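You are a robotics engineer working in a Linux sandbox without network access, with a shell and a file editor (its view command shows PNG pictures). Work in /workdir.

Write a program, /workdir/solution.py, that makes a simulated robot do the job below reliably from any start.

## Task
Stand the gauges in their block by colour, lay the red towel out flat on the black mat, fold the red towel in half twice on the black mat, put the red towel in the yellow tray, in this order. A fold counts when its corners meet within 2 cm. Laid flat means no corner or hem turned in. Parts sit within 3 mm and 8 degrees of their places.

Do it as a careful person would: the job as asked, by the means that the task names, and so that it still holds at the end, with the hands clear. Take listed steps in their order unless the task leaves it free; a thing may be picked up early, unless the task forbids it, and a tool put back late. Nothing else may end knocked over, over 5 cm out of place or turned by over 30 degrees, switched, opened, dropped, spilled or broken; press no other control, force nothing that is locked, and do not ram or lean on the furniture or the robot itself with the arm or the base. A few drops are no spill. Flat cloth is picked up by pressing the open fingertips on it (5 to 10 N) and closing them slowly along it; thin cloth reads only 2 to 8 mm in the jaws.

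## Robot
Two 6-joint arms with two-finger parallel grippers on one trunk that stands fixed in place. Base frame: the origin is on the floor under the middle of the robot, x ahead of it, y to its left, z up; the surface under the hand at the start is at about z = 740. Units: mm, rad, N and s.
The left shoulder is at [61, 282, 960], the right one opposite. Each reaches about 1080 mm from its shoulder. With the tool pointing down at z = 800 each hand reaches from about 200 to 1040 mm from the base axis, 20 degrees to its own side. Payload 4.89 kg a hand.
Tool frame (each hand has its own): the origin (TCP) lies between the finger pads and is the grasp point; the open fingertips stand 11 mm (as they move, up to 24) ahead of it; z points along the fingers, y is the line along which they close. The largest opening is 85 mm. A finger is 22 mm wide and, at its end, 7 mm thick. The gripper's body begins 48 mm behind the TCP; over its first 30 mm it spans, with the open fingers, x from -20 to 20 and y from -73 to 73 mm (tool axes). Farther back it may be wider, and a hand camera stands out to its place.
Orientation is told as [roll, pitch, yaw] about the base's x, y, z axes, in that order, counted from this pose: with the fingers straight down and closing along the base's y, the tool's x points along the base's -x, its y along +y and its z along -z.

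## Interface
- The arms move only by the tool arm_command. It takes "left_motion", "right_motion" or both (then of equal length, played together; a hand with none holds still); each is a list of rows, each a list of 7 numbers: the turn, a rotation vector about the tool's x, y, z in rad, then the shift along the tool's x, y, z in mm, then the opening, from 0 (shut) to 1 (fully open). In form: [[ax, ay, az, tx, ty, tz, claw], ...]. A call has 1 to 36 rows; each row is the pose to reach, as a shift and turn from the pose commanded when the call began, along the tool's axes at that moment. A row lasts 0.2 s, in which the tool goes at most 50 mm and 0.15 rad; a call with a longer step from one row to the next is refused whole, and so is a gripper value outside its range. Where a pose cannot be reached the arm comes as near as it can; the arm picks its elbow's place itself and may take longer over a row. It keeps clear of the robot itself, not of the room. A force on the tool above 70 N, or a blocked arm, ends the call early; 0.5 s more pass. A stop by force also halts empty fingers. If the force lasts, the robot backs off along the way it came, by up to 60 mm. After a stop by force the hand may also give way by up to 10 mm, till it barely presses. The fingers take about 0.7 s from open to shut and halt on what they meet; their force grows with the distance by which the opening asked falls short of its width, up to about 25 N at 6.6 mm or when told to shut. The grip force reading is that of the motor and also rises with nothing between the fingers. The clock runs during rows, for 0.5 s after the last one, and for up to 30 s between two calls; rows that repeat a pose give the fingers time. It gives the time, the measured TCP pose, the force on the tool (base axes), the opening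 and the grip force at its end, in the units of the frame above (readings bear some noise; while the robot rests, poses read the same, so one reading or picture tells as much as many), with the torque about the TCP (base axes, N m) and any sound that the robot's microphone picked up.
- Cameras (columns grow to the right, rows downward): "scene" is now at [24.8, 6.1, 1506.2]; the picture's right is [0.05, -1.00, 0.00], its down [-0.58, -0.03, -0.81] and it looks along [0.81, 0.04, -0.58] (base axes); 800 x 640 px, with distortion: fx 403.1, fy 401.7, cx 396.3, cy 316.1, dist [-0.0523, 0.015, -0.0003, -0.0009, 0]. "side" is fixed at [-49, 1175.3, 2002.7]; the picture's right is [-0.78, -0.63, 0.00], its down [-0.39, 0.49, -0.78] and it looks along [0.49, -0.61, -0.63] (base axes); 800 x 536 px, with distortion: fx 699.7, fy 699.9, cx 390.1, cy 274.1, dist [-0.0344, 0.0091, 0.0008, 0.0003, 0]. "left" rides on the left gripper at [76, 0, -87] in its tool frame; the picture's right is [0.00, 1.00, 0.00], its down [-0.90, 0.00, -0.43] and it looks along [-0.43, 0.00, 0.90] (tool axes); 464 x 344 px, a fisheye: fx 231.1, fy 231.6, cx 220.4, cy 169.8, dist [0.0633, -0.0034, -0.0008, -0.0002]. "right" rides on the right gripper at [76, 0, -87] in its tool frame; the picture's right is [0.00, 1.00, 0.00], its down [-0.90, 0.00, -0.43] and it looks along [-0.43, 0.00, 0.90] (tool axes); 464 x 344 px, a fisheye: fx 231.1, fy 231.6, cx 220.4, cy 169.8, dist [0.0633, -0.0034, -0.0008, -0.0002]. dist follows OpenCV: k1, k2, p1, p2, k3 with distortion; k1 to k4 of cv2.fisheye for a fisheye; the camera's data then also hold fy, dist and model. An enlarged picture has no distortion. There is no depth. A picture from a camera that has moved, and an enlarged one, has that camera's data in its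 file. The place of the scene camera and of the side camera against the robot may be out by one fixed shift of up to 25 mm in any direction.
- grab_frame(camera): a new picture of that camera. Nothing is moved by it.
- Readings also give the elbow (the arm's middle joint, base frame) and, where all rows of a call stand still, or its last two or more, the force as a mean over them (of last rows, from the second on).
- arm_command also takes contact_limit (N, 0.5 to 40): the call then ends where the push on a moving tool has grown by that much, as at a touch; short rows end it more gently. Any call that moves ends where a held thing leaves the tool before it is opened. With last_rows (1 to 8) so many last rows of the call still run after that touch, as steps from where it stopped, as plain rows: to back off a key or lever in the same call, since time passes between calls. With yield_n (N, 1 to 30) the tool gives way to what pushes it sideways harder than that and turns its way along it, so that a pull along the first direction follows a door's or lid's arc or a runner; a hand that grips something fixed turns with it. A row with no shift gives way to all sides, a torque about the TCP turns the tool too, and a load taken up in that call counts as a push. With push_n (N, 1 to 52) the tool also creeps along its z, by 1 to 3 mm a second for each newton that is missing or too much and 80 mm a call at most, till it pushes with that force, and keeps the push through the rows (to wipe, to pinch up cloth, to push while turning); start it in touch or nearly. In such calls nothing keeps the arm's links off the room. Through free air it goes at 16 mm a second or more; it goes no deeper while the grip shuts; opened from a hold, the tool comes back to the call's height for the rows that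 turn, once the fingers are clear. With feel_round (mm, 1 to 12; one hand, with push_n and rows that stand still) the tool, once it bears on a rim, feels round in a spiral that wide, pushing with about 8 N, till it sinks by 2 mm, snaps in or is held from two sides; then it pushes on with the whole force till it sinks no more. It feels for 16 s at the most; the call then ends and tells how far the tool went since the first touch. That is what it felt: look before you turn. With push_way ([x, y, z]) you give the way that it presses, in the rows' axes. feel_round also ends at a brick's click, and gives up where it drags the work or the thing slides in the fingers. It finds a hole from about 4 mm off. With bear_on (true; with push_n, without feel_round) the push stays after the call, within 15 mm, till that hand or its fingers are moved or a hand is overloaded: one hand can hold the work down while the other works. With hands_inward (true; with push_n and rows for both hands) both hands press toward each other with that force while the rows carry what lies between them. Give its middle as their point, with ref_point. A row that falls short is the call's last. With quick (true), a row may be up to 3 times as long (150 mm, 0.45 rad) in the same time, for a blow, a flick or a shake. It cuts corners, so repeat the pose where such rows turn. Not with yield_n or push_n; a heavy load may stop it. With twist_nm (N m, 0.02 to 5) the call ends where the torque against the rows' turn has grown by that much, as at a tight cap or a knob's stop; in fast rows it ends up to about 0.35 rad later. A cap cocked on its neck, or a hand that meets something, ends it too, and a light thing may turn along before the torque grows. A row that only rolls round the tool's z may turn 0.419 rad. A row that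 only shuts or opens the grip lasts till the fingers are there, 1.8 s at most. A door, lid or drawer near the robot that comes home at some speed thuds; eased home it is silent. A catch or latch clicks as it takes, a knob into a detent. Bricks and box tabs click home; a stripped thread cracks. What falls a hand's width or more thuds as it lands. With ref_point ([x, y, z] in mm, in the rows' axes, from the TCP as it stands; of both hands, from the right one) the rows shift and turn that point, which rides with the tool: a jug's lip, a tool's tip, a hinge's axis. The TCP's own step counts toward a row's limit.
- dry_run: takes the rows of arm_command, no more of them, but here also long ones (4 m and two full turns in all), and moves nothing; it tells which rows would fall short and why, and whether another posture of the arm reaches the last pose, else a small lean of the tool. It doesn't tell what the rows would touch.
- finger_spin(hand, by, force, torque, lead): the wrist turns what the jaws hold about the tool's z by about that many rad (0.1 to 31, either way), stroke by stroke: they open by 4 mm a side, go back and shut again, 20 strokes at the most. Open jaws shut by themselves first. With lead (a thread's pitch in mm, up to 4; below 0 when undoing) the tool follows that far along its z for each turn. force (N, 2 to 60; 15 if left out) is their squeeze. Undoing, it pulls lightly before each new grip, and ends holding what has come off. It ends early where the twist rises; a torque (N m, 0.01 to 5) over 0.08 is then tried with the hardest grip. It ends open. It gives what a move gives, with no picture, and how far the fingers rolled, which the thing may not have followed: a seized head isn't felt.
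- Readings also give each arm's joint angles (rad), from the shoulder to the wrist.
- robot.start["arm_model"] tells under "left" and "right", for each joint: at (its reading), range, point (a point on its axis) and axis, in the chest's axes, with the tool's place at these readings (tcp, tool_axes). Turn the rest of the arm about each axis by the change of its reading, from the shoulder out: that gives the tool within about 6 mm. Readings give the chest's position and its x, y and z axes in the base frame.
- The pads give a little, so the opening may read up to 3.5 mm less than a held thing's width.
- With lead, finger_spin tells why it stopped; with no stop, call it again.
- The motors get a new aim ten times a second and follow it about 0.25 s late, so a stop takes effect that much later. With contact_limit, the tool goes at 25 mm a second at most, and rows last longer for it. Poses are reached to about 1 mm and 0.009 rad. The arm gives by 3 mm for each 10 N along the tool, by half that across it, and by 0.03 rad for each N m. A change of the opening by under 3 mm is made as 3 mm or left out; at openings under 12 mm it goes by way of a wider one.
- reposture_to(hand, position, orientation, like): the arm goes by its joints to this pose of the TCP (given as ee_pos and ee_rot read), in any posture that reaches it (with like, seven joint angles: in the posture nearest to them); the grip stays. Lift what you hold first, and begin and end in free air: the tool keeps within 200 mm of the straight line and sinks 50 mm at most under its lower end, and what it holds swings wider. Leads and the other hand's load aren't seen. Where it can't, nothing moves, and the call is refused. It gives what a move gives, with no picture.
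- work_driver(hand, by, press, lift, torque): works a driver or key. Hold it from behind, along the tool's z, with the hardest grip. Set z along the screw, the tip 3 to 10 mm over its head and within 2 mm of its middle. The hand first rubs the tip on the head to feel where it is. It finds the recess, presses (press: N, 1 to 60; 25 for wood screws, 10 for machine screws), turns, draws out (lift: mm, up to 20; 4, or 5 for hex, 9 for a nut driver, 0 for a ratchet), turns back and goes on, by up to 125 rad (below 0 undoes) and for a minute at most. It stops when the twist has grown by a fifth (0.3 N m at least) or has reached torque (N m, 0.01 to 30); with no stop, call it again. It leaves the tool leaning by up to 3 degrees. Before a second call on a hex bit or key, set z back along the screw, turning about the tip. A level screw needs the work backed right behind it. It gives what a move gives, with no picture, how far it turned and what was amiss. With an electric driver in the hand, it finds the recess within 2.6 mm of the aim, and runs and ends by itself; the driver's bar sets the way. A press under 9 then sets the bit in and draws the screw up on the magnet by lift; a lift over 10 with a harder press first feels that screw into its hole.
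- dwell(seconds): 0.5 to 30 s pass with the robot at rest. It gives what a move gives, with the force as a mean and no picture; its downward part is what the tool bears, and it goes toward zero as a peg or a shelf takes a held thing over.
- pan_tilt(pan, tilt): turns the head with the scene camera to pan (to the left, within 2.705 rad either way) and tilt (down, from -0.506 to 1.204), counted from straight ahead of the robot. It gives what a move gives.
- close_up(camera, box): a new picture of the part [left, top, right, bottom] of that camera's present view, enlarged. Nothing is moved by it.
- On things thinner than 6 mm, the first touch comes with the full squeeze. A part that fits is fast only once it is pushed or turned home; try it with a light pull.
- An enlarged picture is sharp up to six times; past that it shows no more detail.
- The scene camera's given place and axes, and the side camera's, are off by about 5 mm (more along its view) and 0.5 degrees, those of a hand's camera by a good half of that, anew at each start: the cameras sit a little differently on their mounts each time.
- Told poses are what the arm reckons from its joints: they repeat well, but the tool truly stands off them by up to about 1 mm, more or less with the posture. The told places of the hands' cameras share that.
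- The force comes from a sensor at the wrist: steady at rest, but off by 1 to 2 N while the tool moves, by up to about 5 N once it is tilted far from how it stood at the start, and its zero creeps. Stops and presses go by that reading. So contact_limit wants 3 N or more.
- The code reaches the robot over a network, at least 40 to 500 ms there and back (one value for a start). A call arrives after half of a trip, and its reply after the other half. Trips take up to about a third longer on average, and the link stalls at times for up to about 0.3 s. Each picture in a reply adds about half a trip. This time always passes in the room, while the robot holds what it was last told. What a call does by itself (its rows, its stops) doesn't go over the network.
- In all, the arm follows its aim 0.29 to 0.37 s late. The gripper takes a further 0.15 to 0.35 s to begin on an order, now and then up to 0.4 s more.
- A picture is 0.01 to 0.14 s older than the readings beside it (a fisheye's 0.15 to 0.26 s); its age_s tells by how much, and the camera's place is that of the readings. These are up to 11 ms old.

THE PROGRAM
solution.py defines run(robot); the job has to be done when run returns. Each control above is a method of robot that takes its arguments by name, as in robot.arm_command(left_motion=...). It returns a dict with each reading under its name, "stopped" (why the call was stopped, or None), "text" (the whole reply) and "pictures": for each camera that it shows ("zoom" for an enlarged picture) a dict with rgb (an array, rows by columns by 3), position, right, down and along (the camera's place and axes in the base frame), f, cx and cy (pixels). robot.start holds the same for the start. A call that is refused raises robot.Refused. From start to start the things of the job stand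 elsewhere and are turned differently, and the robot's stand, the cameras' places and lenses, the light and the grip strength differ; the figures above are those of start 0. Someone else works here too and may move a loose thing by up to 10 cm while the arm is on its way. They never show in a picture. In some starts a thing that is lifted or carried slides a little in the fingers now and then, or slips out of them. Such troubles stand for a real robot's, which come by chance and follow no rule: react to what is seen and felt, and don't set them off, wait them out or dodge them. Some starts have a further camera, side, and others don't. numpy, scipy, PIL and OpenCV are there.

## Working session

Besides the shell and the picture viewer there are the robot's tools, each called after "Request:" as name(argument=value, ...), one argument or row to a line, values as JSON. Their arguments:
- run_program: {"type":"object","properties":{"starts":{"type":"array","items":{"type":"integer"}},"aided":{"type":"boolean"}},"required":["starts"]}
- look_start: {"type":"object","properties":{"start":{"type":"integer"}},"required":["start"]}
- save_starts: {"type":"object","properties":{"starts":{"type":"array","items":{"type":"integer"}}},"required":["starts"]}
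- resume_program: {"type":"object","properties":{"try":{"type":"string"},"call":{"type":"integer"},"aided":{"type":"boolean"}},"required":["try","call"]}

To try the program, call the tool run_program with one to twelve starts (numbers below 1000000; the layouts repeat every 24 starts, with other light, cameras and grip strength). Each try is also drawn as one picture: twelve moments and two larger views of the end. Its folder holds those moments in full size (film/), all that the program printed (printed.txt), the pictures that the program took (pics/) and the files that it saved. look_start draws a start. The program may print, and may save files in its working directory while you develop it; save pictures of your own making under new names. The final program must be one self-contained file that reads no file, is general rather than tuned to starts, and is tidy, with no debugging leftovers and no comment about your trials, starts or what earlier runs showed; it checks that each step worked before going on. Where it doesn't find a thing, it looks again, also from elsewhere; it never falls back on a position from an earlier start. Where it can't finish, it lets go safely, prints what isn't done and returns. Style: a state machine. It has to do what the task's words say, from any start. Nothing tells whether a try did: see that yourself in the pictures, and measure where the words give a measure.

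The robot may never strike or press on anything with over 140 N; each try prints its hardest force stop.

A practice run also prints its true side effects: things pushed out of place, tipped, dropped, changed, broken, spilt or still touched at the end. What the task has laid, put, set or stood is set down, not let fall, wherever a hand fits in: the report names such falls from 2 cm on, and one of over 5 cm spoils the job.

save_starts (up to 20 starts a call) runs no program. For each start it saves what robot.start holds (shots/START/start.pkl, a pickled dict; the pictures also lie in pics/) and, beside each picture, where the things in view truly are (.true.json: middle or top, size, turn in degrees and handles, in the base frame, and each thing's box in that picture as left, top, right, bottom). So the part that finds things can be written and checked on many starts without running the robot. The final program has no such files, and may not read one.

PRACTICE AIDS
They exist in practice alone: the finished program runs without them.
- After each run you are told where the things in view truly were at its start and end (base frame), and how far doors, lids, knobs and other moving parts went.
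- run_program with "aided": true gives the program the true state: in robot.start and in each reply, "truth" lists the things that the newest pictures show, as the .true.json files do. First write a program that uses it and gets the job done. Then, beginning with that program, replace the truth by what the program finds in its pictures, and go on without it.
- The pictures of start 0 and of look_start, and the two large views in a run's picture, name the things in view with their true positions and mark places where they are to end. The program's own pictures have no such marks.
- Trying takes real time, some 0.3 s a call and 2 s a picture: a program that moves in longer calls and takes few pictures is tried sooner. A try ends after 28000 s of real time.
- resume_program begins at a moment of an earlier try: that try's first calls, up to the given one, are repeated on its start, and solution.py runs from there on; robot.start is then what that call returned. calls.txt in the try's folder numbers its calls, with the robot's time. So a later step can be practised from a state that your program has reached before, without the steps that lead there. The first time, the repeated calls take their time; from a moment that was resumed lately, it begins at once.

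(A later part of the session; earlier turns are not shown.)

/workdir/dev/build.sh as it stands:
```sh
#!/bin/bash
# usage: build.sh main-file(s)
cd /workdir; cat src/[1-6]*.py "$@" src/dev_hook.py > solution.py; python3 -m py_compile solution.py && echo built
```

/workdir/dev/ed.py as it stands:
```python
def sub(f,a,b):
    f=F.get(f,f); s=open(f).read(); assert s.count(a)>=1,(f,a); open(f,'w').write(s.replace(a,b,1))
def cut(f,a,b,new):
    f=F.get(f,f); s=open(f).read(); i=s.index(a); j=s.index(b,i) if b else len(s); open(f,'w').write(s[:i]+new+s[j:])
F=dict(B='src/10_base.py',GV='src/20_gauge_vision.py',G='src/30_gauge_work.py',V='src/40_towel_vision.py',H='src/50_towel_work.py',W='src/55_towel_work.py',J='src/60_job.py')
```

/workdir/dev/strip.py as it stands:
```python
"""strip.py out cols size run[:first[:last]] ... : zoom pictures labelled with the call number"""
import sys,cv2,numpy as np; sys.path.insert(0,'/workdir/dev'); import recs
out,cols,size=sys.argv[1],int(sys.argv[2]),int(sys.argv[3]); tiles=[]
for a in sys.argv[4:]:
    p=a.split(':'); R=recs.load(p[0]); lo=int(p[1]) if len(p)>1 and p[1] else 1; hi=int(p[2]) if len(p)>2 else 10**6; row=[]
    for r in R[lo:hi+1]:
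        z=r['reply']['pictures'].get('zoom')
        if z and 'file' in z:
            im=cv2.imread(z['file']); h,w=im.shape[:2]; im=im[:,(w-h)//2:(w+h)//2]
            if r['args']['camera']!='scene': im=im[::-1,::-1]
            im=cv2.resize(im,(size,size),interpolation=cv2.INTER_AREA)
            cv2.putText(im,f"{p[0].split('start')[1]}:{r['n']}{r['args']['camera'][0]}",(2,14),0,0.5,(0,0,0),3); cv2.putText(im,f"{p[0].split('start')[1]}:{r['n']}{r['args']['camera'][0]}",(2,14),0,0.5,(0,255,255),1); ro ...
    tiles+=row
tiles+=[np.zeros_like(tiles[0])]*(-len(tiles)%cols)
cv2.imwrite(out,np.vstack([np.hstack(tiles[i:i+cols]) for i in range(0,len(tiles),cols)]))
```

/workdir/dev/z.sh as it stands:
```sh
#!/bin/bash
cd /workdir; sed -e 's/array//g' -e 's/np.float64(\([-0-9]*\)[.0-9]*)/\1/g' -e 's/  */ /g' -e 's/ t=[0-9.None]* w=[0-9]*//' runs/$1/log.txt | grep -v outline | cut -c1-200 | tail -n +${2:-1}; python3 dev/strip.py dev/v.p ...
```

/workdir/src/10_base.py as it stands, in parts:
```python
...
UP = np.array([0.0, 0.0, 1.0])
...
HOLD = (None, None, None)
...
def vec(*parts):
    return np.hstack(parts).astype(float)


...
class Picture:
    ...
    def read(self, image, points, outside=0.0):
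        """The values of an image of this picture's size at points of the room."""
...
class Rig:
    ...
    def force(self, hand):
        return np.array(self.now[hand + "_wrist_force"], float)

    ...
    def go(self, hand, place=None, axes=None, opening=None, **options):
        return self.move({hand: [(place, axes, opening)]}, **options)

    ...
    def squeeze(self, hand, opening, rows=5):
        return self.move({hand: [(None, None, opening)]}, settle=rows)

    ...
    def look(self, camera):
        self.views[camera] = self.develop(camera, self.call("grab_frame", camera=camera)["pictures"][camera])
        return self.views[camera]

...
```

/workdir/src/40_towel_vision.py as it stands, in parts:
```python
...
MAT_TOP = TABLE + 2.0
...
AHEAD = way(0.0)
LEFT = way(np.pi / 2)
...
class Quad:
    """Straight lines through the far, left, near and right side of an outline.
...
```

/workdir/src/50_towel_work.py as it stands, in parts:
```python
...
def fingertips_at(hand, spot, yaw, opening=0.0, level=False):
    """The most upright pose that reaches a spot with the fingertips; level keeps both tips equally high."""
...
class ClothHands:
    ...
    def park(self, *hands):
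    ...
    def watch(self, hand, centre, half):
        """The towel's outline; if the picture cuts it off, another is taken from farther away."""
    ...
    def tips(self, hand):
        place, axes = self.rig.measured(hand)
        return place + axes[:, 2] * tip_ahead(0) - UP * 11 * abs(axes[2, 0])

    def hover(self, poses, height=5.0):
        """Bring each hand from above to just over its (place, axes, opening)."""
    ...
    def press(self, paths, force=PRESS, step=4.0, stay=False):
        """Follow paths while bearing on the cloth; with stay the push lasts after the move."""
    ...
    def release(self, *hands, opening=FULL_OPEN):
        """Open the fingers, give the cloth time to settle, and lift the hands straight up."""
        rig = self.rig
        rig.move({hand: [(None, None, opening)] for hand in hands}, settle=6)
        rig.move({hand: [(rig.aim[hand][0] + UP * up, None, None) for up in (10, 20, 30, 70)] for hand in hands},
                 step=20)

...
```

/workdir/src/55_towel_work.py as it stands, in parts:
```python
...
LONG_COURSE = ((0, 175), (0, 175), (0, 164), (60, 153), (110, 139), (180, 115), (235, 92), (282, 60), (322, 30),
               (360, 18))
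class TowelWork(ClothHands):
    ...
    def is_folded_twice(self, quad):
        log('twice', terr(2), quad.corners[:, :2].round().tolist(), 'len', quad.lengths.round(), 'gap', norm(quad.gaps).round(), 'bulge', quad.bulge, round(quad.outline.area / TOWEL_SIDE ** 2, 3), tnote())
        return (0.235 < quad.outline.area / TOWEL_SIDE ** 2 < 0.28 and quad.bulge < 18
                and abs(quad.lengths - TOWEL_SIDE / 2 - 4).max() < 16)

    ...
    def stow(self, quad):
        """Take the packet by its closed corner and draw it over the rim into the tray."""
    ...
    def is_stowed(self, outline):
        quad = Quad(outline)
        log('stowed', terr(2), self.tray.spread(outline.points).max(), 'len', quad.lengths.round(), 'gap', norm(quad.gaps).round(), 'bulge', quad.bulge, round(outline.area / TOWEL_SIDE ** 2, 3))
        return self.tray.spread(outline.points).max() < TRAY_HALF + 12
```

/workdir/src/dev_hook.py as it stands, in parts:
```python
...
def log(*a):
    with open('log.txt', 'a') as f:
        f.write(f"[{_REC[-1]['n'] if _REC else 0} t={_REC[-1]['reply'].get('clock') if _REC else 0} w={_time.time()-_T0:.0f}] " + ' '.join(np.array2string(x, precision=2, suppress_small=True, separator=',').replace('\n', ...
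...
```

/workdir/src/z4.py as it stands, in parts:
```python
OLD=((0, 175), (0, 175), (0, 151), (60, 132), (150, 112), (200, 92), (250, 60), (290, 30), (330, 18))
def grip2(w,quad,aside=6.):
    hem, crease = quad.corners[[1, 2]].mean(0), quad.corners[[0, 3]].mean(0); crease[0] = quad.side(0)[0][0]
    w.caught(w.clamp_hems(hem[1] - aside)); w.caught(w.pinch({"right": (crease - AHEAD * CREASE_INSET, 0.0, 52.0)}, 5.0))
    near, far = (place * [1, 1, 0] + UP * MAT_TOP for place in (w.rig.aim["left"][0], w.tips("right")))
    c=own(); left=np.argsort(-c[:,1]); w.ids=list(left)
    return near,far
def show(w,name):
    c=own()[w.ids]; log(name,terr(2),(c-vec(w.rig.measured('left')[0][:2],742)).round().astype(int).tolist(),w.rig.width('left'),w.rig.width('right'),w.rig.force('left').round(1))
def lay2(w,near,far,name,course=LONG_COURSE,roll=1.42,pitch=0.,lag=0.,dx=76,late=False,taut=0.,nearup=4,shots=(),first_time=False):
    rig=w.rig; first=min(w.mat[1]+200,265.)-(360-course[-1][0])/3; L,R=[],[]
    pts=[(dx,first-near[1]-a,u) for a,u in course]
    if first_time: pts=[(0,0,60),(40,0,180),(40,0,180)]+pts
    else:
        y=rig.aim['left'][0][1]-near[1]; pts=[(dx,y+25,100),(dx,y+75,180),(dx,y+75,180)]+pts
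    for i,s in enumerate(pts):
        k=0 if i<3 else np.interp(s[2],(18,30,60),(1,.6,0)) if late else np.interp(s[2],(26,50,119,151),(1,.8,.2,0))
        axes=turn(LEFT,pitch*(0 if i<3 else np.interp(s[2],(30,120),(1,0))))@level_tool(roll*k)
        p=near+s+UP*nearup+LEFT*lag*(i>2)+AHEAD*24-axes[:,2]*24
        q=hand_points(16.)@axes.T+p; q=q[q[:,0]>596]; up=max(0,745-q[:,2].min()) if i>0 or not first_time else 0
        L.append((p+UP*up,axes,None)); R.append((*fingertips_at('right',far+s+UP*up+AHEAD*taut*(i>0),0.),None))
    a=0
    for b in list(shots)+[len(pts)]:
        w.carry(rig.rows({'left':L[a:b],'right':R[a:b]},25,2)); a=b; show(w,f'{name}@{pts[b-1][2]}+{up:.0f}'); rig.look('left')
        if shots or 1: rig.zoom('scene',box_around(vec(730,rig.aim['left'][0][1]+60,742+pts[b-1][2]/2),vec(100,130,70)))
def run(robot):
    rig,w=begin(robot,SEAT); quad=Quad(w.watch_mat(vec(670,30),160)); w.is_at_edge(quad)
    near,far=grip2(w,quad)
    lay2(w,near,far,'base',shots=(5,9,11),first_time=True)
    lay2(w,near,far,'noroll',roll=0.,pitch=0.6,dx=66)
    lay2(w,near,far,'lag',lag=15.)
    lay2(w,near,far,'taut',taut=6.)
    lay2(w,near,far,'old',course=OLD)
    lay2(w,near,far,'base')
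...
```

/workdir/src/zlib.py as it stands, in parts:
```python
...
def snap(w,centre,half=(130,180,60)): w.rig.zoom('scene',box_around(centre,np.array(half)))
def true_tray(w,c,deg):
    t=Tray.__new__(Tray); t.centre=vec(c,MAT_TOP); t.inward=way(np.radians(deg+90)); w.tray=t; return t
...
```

Request:
resume_program(
  try="038_start46",
  call=86,
  aided=true,
)

```text
start 46: the program ran to its end; ended at 368 s after 44 calls; force stops 0; side effects: shop towel is still touched; picture: runs/039_start46/film.png
truly, at the start (base frame, mm): red pin gauge middle [716.0, 361.0, 750.0], turned -164.0 degrees; orange pin gauge middle [840.0, 319.0, 774.0], turned -90.0 degrees; yellow pin gauge middle [738.0, 278.0, 770.0], turned 155.0 degrees; green pin gauge middle [840.0, 419.0, 774.0], turned -90.0 degrees; blue pin gauge middle [863.0, 491.0, 770.0], turned -4.0 degrees; black pin gauge middle [840.0, 369.0, 774.0], turned -90.0 degrees; red towel middle [737.0, -334.0, 761.0], its own corners [[725.0, -372.0, 741.0], [768.0, -419.0, 764.0], [785.0, -398.0, 760.0], [668.0, -281.0, 755.0]], 23% lying open; black mat top [850.0, 30.0, 742.0], turned -90.0 degrees; towel tray top [1048.0, -356.0, 744.0], turned -69.0 degrees
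truly, at the end (base frame, mm): red pin gauge middle [716.0, 361.0, 750.0], turned -164.0 degrees; orange pin gauge middle [840.0, 319.0, 774.0], turned -90.0 degrees; yellow pin gauge middle [738.0, 278.0, 770.0], turned 155.0 degrees; green pin gauge middle [840.0, 419.0, 774.0], turned -90.0 degrees; blue pin gauge middle [863.0, 491.0, 770.0], turned -4.0 degrees; black pin gauge middle [840.0, 369.0, 774.0], turned -90.0 degrees; red towel middle [723.0, -70.0, 755.0], its own corners [[629.0, -17.0, 754.0], [644.0, -7.0, 743.0], [646.0, -4.0, 744.0], [636.0, 1.0, 743.0]], 24% lying open; black mat top [850.0, 30.0, 742.0], turned -90.0 degrees; towel tray top [1048.0, -356.0, 744.0], turned -69.0 degrees; yellow tray middle [1048.0, -356.0, 755.0], turned -69.0 degrees
```

```bash
cd /workdir && dev/z.sh 039_start46 1 6 290
```

```text
[6] once ERR1=10 [[747.0, 197.0], [583.0, 193.0], [582.0, -133.0], [745.0, -136.0]] len [333.,164.,327.,163.] gap [0.,4.,7.,1.] bulge 7.94 | [[581,193,737],[584,-133,730],[591,-133,726],[588,194,730]]
[9] clamped [572.3, 24. ,741.8] 2.90 [ 4.2,-1.6, 1.6] | [[581,192,738],[582,-132,732],[587,-133,729],[587,194,731]] 0.5
[12] pinched [('right', ([730., 30., 757.]), 2.0)] | [[591,189,747],[594,-130,741],[590,-132,738],[590,194,738]] 0.48
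[13] base@175+12 ERR2=59 [[4, 16, 33], [1, 37, 49], [3, -22, 53], [6, -3, 52]] 2.90 2.00 [ 4.6,-2.1, 1.4]
[16] base@115+12 ERR2=68 [[-5, 83, 1], [-6, 85, 13], [2, 19, 1], [-2, 33, 6]] 2.90 2.00 [ 3.9,-1.1, 1.4]
[19] base@60+12 ERR2=25 [[-12, 124, 1], [-13, 117, 12], [-4, 100, 1], [-4, 104, 3]] 2.90 2.00 [ 4.3,-1.2, 1.6]
[22] base@18+12 ERR2=24 [[-13, 132, 1], [-19, 114, 12], [-3, 124, 1], [-2, 126, 2]] 2.90 2.00 [ 5.1,-0.9, 1.7]
[26] noroll@18+0 ERR2=82 [[6, 163, 1], [8, 158, 8], [-29, 89, 3], [-27, 96, 8]] 2.90 2.00 [ 3. ,-1. , 1.5]
[30] lag@18+12 ERR2=25 [[6, 135, 2], [-5, 115, 11], [10, 125, 1], [13, 128, 2]] 2.90 2.00 [ 5.1,-1.1, 1.5]
[34] taut@18+12 ERR2=25 [[-9, 132, 1], [-15, 113, 12], [2, 124, 1], [3, 128, 2]] 2.90 2.00 [ 8.5,-1. , 0.7]
[38] old@18+12 ERR2=24 [[-9, 132, 1], [-16, 113, 12], [-1, 124, 1], [1, 127, 2]] 2.90 2.00 [ 6.2,-1.5, 1.4]
[42] base@18+12 ERR2=24 [[-10, 132, 1], [-17, 114, 12], [-2, 124, 1], [0, 127, 2]] 2.30 2.00 [ 5.5,-1. , 1.5]
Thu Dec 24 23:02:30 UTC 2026
```

View /workdir/dev/v.png

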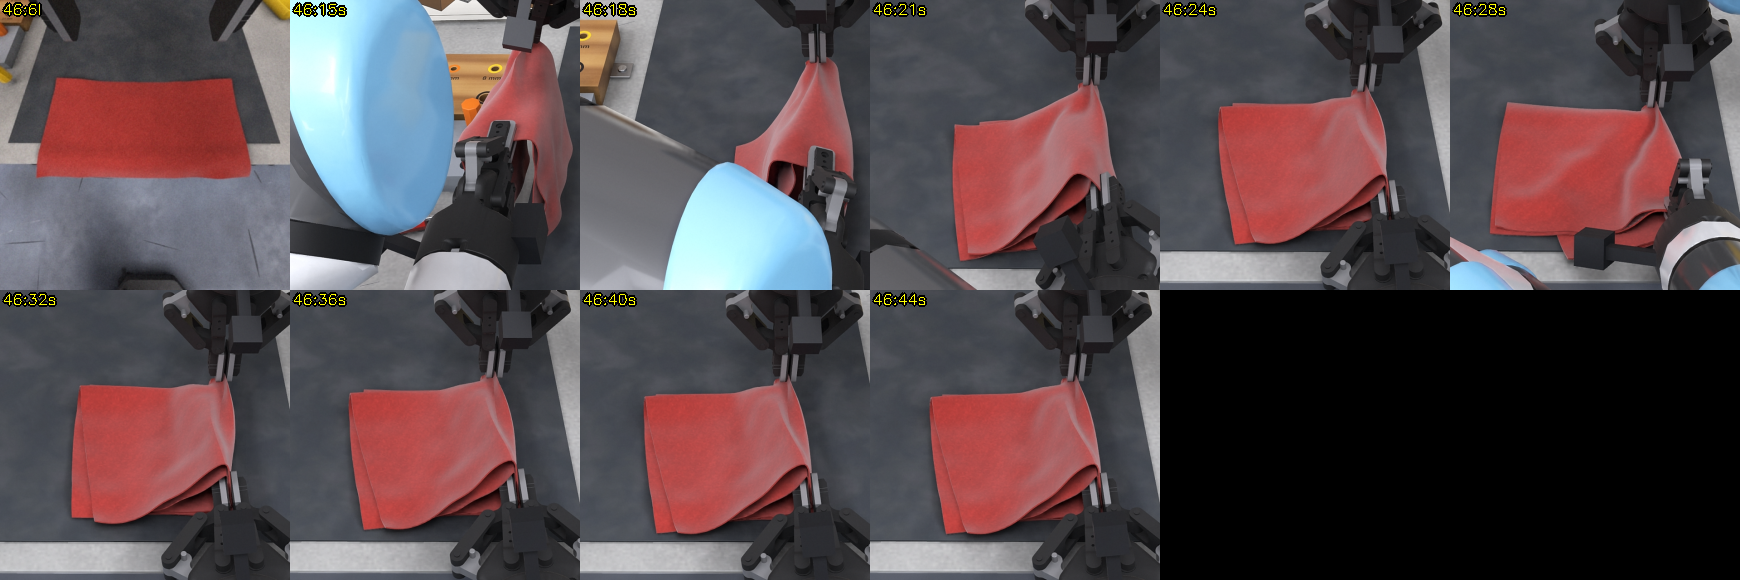

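```bash
cd /workdir
python3 - <<'E'
exec(open('dev/ed.py').read())
f='src/z4.py'
sub(f,"def lay2(w,near,far,name,course=LONG_COURSE,roll=1.42,pitch=0.,lag=0.,dx=76,","NEW=((0,205),(0,205),(0,190),(50,172),(110,148),(180,118),(235,92),(282,60),(322,30),(360,18))\ndef lay2(w,near,far,name,course=NEW,roll=0.,pitch=0.62,lag=0.,farup=0.,dx=80,")
sub(f,"pts=[(0,0,60),(40,0,180),(40,0,180)]+pts","pts=[(0,0,60),(40,0,205),(40,0,205)]+pts")
sub(f,"pts=[(dx,y+25,100),(dx,y+75,180),(dx,y+75,180)]+pts","pts=[(dx,y+25,100),(dx,y+75,205),(dx,y+75,205)]+pts")
sub(f,"far+s+UP*up+AHEAD*taut*(i>0)","far+s+UP*(up+farup*(i==len(pts)-1))+AHEAD*taut*(i>0)")
sub(f,"; rig.look('left')\n        if shots or 1: rig.zoom","\n        if shots or 1: rig.zoom")
sub(f,"np.interp(s[2],(30,120),(1,0))","np.interp(s[2],(30,120),(1,0))")
cut(f,"    near,far=grip2(w,quad)","SEAT=","""    near,far=grip2(w,quad,-27.)
    lay2(w,near,far,'base',shots=(9,),first_time=True)
    lay2(w,near,far,'lag-14',lag=-14.)
    lay2(w,near,far,'lag-14 roll.3',lag=-14.,roll=0.3)
    lay2(w,near,far,'lag-14 far-8',lag=-14.,farup=-8.)
    rig.squeeze('left',16.); show(w,'opened')
    rig.go('left',rig.aim['left'][0]-AHEAD*50+UP*8,step=8,settle=1); show(w,'withdrawn'); snap(w,vec(730,-80,760),(100,130,40))
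    w.crest = vec(w.tips("right")[:2], MAT_TOP + 9)
    rig.go("right", *fingertips_at("right", w.crest, 0.0), step=4, settle=2)
    w.release("right", opening=16.0); w.park("left")
    q=Quad(w.watch("right", w.crest + (-70, 75, 0), 130)); w.is_folded_twice(q)
    true_tray(w,(1048,-356),-69); w.is_stowed(w.stow(q))
""")
E
dev/build.sh src/zlib.py src/z4.py
```

```text
built
```

Request:
resume_program(
  try="038_start46",
  call=86,
  aided=true,
)

```text
start 46: the program ran to its end; ended at 390 s after 47 calls; force stops 0; side effects: none; picture: runs/040_start46/film.png
truly, at the start (base frame, mm): red pin gauge middle [716.0, 361.0, 750.0], turned -164.0 degrees; orange pin gauge middle [840.0, 319.0, 774.0], turned -90.0 degrees; yellow pin gauge middle [738.0, 278.0, 770.0], turned 155.0 degrees; green pin gauge middle [840.0, 419.0, 774.0], turned -90.0 degrees; blue pin gauge middle [863.0, 491.0, 770.0], turned -4.0 degrees; black pin gauge middle [840.0, 369.0, 774.0], turned -90.0 degrees; red towel middle [737.0, -334.0, 761.0], its own corners [[725.0, -372.0, 741.0], [768.0, -419.0, 764.0], [785.0, -398.0, 760.0], [668.0, -281.0, 755.0]], 23% lying open; black mat top [850.0, 30.0, 742.0], turned -90.0 degrees; towel tray top [1048.0, -356.0, 744.0], turned -69.0 degrees
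truly, at the end (base frame, mm): red pin gauge middle [716.0, 361.0, 750.0], turned -164.0 degrees; orange pin gauge middle [840.0, 319.0, 774.0], turned -90.0 degrees; yellow pin gauge middle [738.0, 278.0, 770.0], turned 155.0 degrees; green pin gauge middle [840.0, 419.0, 774.0], turned -90.0 degrees; blue pin gauge middle [863.0, 491.0, 770.0], turned -4.0 degrees; black pin gauge middle [840.0, 369.0, 774.0], turned -90.0 degrees; red towel middle [1054.0, -378.0, 749.0], its own corners [[958.0, -343.0, 753.0], [968.0, -304.0, 746.0], [971.0, -300.0, 749.0], [952.0, -349.0, 745.0]], 28% lying open; black mat top [850.0, 30.0, 742.0], turned -90.0 degrees; towel tray top [1048.0, -356.0, 744.0], turned -69.0 degrees; yellow tray middle [1048.0, -356.0, 755.0], turned -69.0 degrees
```

```bash
cd /workdir && dev/z.sh 040_start46 2 5 330
```

```text
[9] clamped [572.2, 57.5,741.9] 2.90 [ 4.1,-1.6, 1.5] | [[581,192,739],[583,-132,731],[588,-133,729],[587,194,731]] 0.5
[12] pinched [('right', ([730., 30., 757.]), 2.3)] | [[592,189,747],[595,-127,741],[589,-131,738],[591,194,739]] 0.47
[13] base@118+0 ERR2=55 [[-21, 28, 18], [-12, 53, 32], [17, 47, 1], [16, 66, 4]] 2.90 2.00 [ 4.7,-1.5, 1.4]
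[15] base@18+0 ERR2=58 [[-20, 88, 1], [13, 102, 9], [17, 128, 2], [17, 132, 4]] 2.90 2.00 [ 2.9,-0.9, 1.4]
[18] lag-14@18+0 ERR2=61 [[-30, 81, 1], [-2, 97, 11], [5, 127, 2], [4, 132, 4]] 2.90 2.00 [ 2.3,-0.7, 1.2]
[21] lag-14 roll.3@18+0 ERR2=65 [[-28, 86, 1], [-3, 97, 11], [13, 133, 2], [11, 138, 4]] 2.30 2.00 [ 2.7,-0.8, 1.4]
[24] lag-14 far-8@18+0 ERR2=59 [[-29, 85, 1], [-3, 98, 12], [5, 131, 3], [3, 135, 5]] 2.30 2.30 [ 2.8,-0.5, 1.4]
[26] opened ERR2=59 [[-28, 84, 1], [-2, 98, 12], [6, 130, 3], [4, 134, 5]] 15.70 2.30 [ 2.4,-0.8, 1.3]
[27] withdrawn ERR2=59 [[21, 85, 1], [48, 99, 12], [55, 131, 3], [53, 135, 5]] 15.70 2.30 [ 2.9,-1.2, 1.4]
[34] twice ERR2=59 [[825.0, -9.0], [608.0, -9.0], [657.0, -185.0], [819.0, -183.0]] len [174.,217.,183.,162.] gap [ 4.,46., 1., 6.] bulge 34.91 0.29 | [[655,-44,755],[662,-13,744],[660,-9,747],[628,-5
[36] tray [1053.25,-365.88] [252.45,292.34] 20.82 True [1048.0, -356.0, 744.0]
[36] crest [-7.77,26.41, 8. ] 0.04
[39] regrip 2.90 ERR2=52 | [[666,-44,756],[663,-13,745],[665,-10,748],[637,-54,743]] 0.27
[40] at rim ERR2=53 | [[777,-184,752],[775,-154,745],[777,-151,748],[749,-195,741]] 0.25
[41] tray [1051.81,-364.43] [249.17,290.57] 20.71 True [1048.0, -356.0, 744.0]
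[42] in tray ERR2=53 [1130.95,-417.63, 762. ] 0.79 [-1.3, 0.7, 1.4] | [[958,-343,753],[969,-304,746],[972,-300,749],[952,-349,745]] 0.27
[47] stowed ERR2=53 109.14 len [162.,200.,193.,160.] gap [ 1.,37., 1., 8.] bulge 28.33 0.28
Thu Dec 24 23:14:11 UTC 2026
```

View /workdir/dev/v.png

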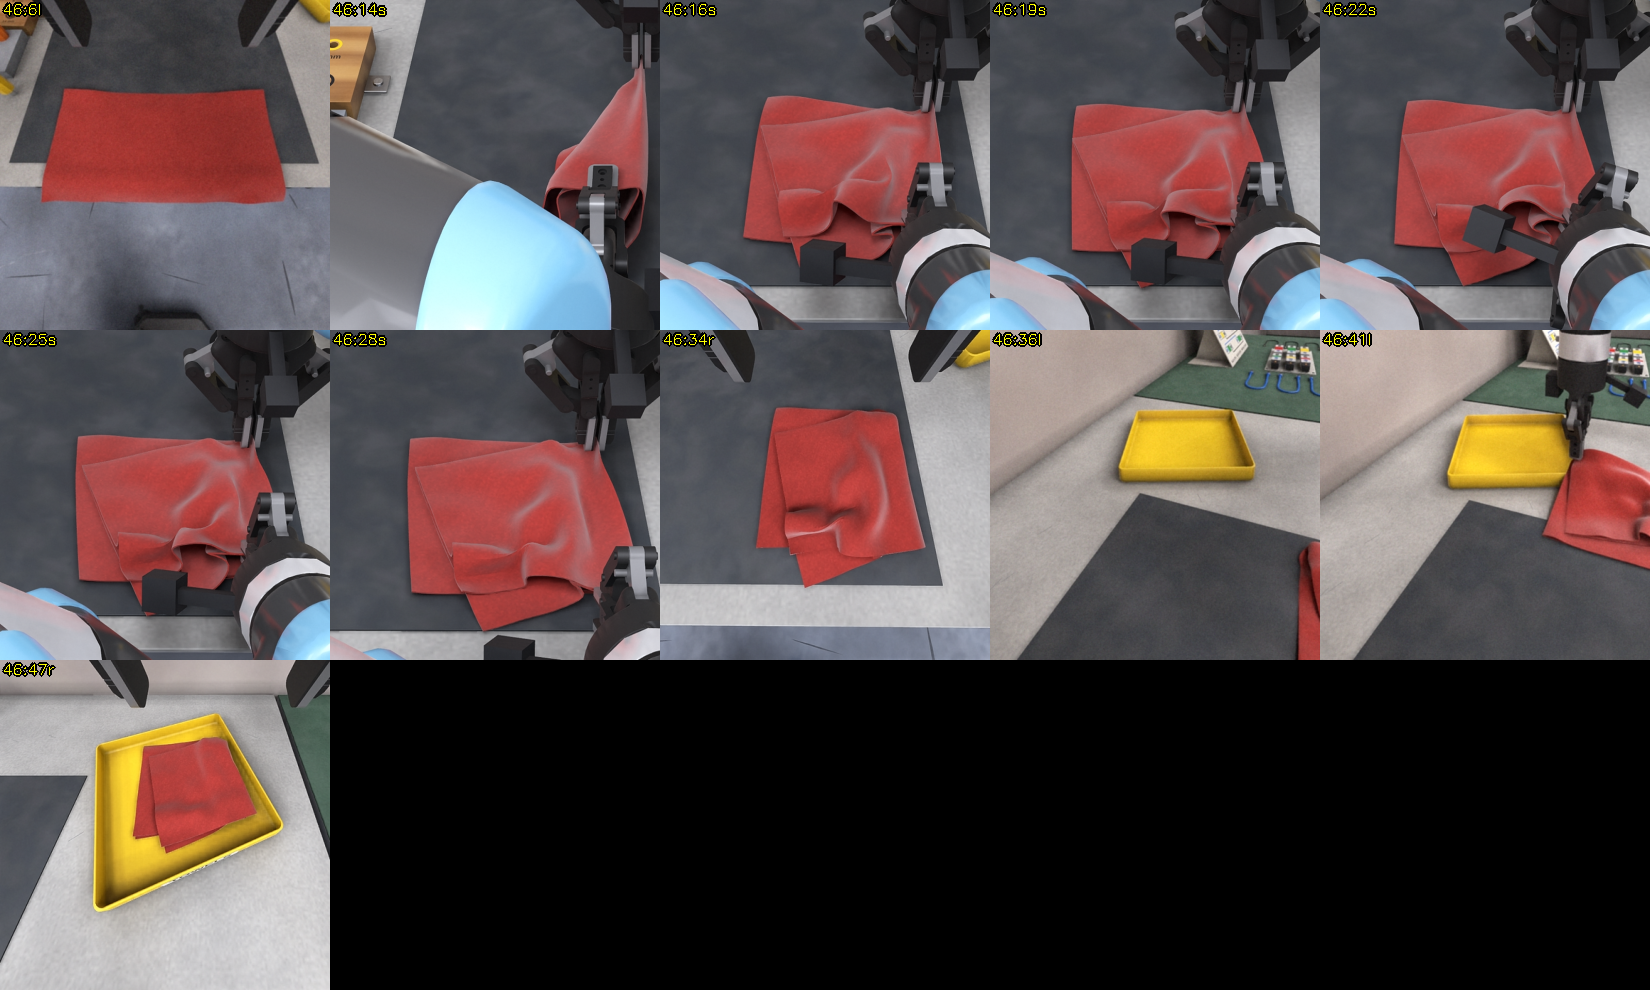

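```bash
cd /workdir
python3 - <<'E'
exec(open('dev/ed.py').read())
f='src/z4.py'
sub(f,"course=NEW,roll=0.,pitch=0.62","course=OLD,roll=1.42,pitch=0.25")
sub(f,"pts=[(0,0,60),(40,0,205),(40,0,205)]+pts","pts=[(0,0,60),(40,0,180),(40,0,180)]+pts")
sub(f,"pts=[(dx,y+25,100),(dx,y+75,205),(dx,y+75,205)]+pts","pts=[(dx,y+25,100),(dx,y+75,180),(dx,y+75,180)]+pts")
cut(f,"    near,far=grip2(w,quad,","    w.park(\"left\")" if 0 else "    q=Quad","""    near,far=grip2(w,quad,6.)
    lay2(w,near,far,'pitch',first_time=True)
    w.crest = vec(w.tips("right")[:2], MAT_TOP + 9)
    rig.go("right", *fingertips_at("right", w.crest, 0.0), step=4, settle=2)
    w.release("right", opening=16.0); show(w,'released')
    c=rig.aim['left'][0]; mid=vec(730,c[1]+60,760); snap(w,mid,(100,130,40))
    start=vec(c[0]+18,c[1]+58,MAT_TOP)
    w.hover({'right':(*fingertips_at('right',start,0.,14.,True),14.)},8.); show(w,'hover')
    w.press({'right':[HOLD]*5},4.,stay=True); show(w,'pressed'); snap(w,mid,(100,130,40))
    for k in range(2):
        w.press({'right':[(rig.aim['right'][0]+LEFT*28,None,None),HOLD]},4.,6.,stay=True); show(w,'stroke'); log(w.tips('right'),rig.force('right'))
    snap(w,mid,(100,130,40))
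    rig.go('right',rig.aim['right'][0]+UP*90,step=15,settle=1); show(w,'lifted'); snap(w,mid,(100,130,40))
    rig.squeeze('left',16.); show(w,'opened')
    rig.go('left',rig.aim['left'][0]-AHEAD*50+UP*8,step=8,settle=1); show(w,'withdrawn'); w.park("left")
""")
E
dev/build.sh src/zlib.py src/z4.py
```

```text
built
```

Request:
resume_program(
  try="038_start46",
  call=86,
  aided=true,
)

```text
start 46: the program ran to its end; ended at 348 s after 37 calls; force stops 0; side effects: none; picture: runs/041_start46/film.png
truly, at the start (base frame, mm): red pin gauge middle [716.0, 361.0, 750.0], turned -164.0 degrees; orange pin gauge middle [840.0, 319.0, 774.0], turned -90.0 degrees; yellow pin gauge middle [738.0, 278.0, 770.0], turned 155.0 degrees; green pin gauge middle [840.0, 419.0, 774.0], turned -90.0 degrees; blue pin gauge middle [863.0, 491.0, 770.0], turned -4.0 degrees; black pin gauge middle [840.0, 369.0, 774.0], turned -90.0 degrees; red towel middle [737.0, -334.0, 761.0], its own corners [[725.0, -372.0, 741.0], [768.0, -419.0, 764.0], [785.0, -398.0, 760.0], [668.0, -281.0, 755.0]], 23% lying open; black mat top [850.0, 30.0, 742.0], turned -90.0 degrees; towel tray top [1048.0, -356.0, 744.0], turned -69.0 degrees
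truly, at the end (base frame, mm): red pin gauge middle [716.0, 361.0, 750.0], turned -164.0 degrees; orange pin gauge middle [840.0, 319.0, 774.0], turned -90.0 degrees; yellow pin gauge middle [738.0, 278.0, 770.0], turned 155.0 degrees; green pin gauge middle [840.0, 419.0, 774.0], turned -90.0 degrees; blue pin gauge middle [863.0, 491.0, 770.0], turned -4.0 degrees; black pin gauge middle [840.0, 369.0, 774.0], turned -90.0 degrees; red towel middle [726.0, -50.0, 746.0], its own corners [[642.0, 11.0, 752.0], [642.0, 17.0, 744.0], [642.0, 19.0, 746.0], [643.0, 21.0, 747.0]], 26% lying open; black mat top [850.0, 30.0, 742.0], turned -90.0 degrees; towel tray top [1048.0, -356.0, 744.0], turned -69.0 degrees; yellow tray middle [1048.0, -356.0, 755.0], turned -69.0 degrees
Traceback (most recent call last):
  File "solution.py", line 2199, in run
    _run(_Spy(robot))
    ~~~~^^^^^^^^^^^^^
  File "solution.py", line 2167, in run
    true_tray(w,(1048,-356),-69); w.is_stowed(w.stow(q))
                                              ~~~~~~^^^
  File "solution.py", line 1891, in stow
    self.caught(self.take_crest(quad))
    ~~~~~~~~~~~^^^^^^^^^^^^^^^^^^^^^^^
  File "solution.py", line 1547, in caught
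    raise Retry("the fingers did not catch the towel")
<run_path>.Retry: the fingers did not catch the towel
```

```bash
cd /workdir && dev/z.sh 041_start46 2 5 330
```

```text
[9] clamped [572.4, 24.5,742.3] 2.90 [ 3.9,-1.7, 1.8] | [[581,192,738],[582,-132,732],[587,-133,729],[587,194,731]] 0.5
[12] pinched [('right', ([730., 30., 756.]), 2.0)] | [[592,189,747],[595,-130,741],[590,-132,738],[591,194,739]] 0.47
[14] pitch@18+0 ERR2=29 [[-12, 134, 5], [-21, 108, 13], [-10, 128, 1], [-10, 130, 3]] 2.90 2.00 [4.7,1.6,5.5]
[18] released ERR2=30 [[-8, 134, 4], [-18, 107, 12], [-10, 128, 2], [-10, 130, 3]] 2.90 16.40 [4.1,1.3,5.4]
[20] hover ERR2=31 [[-10, 129, 6], [-20, 101, 11], [-10, 128, 2], [-10, 130, 4]] 2.90 13.10 [3.3,0.8,5.7]
[21] pressed ERR2=31 [[-10, 129, 6], [-20, 101, 11], [-9, 128, 2], [-9, 129, 4]] 2.90 13.10 [3.3,1.1,5.3]
[23] stroke ERR2=16 [[-10, 131, 6], [-10, 130, 18], [-9, 128, 2], [-9, 130, 4]] 2.90 13.70 [3.2,1.1,5.3]
[23] [670.88,-24.75,748.24] [ 0.1,-3.1, 3.9]
[24] stroke ERR2=14 [[-10, 131, 4], [-13, 134, 13], [-9, 128, 1], [-9, 130, 2]] 2.90 13.10 [3.2,1.9,5.5]
[24] [671.18, 3.35,748.24] [-0.2,-3.6, 4.3]
[26] lifted ERR2=13 [[-12, 131, 5], [-14, 120, 12], [-10, 128, 2], [-10, 130, 4]] 2.90 13.10 [3.5,0.7,5.4]
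[28] opened ERR2=11 [[-12, 130, 6], [-14, 120, 10], [-10, 126, 2], [-10, 128, 4]] 15.70 13.10 [ 3.4,-1.7, 1.6]
[29] withdrawn ERR2=11 [[37, 131, 6], [35, 122, 11], [39, 127, 2], [39, 129, 4]] 15.70 13.10 [ 4.1,-1.9, 1.9]
[32] twice ERR2=11 [[802.0, 44.0], [631.0, 20.0], [650.0, -148.0], [823.0, -133.0]] len [179.,173.,169.,174.] gap [2.,4.,1.,3.] bulge 2.76 0.28 | [[638,12,753],[642,17,744],[642,19,746],[640,21,748]] 
[34] tray [1051.32,-364.92] [251.27,292.78] 21.01 True [1048.0, -356.0, 744.0]
[34] crest [-9.5 ,30.73, 8. ] 0.12
[37] regrip 0.00 ERR2=11 | [[642,11,752],[642,17,744],[642,19,746],[643,21,747]] 0.26
[37] Traceback (most recent call last):
 File "solution.py", line 2199, in run
 _run(_Spy(robot))
 ~~~~^^^^^^^^^^^^^
 File "solution.py", line 2167, in run
 true_tray(w,(1048,-356),-69); w.is_stowed(w.stow(q))
 ~~~~~~^^^
 File "solution.py", line 1891, in stow
 self.caught(self.take_crest(quad))
 ~~~~~~~~~~~^^^^^^^^^^^^^^^^^^^^^^^
 File "solution.py", line 1547, in caught
 raise Retry("the fingers did not catch the towel")
<run_path>.Retry: the fingers did not catch the towel

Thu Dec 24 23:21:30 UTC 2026
```

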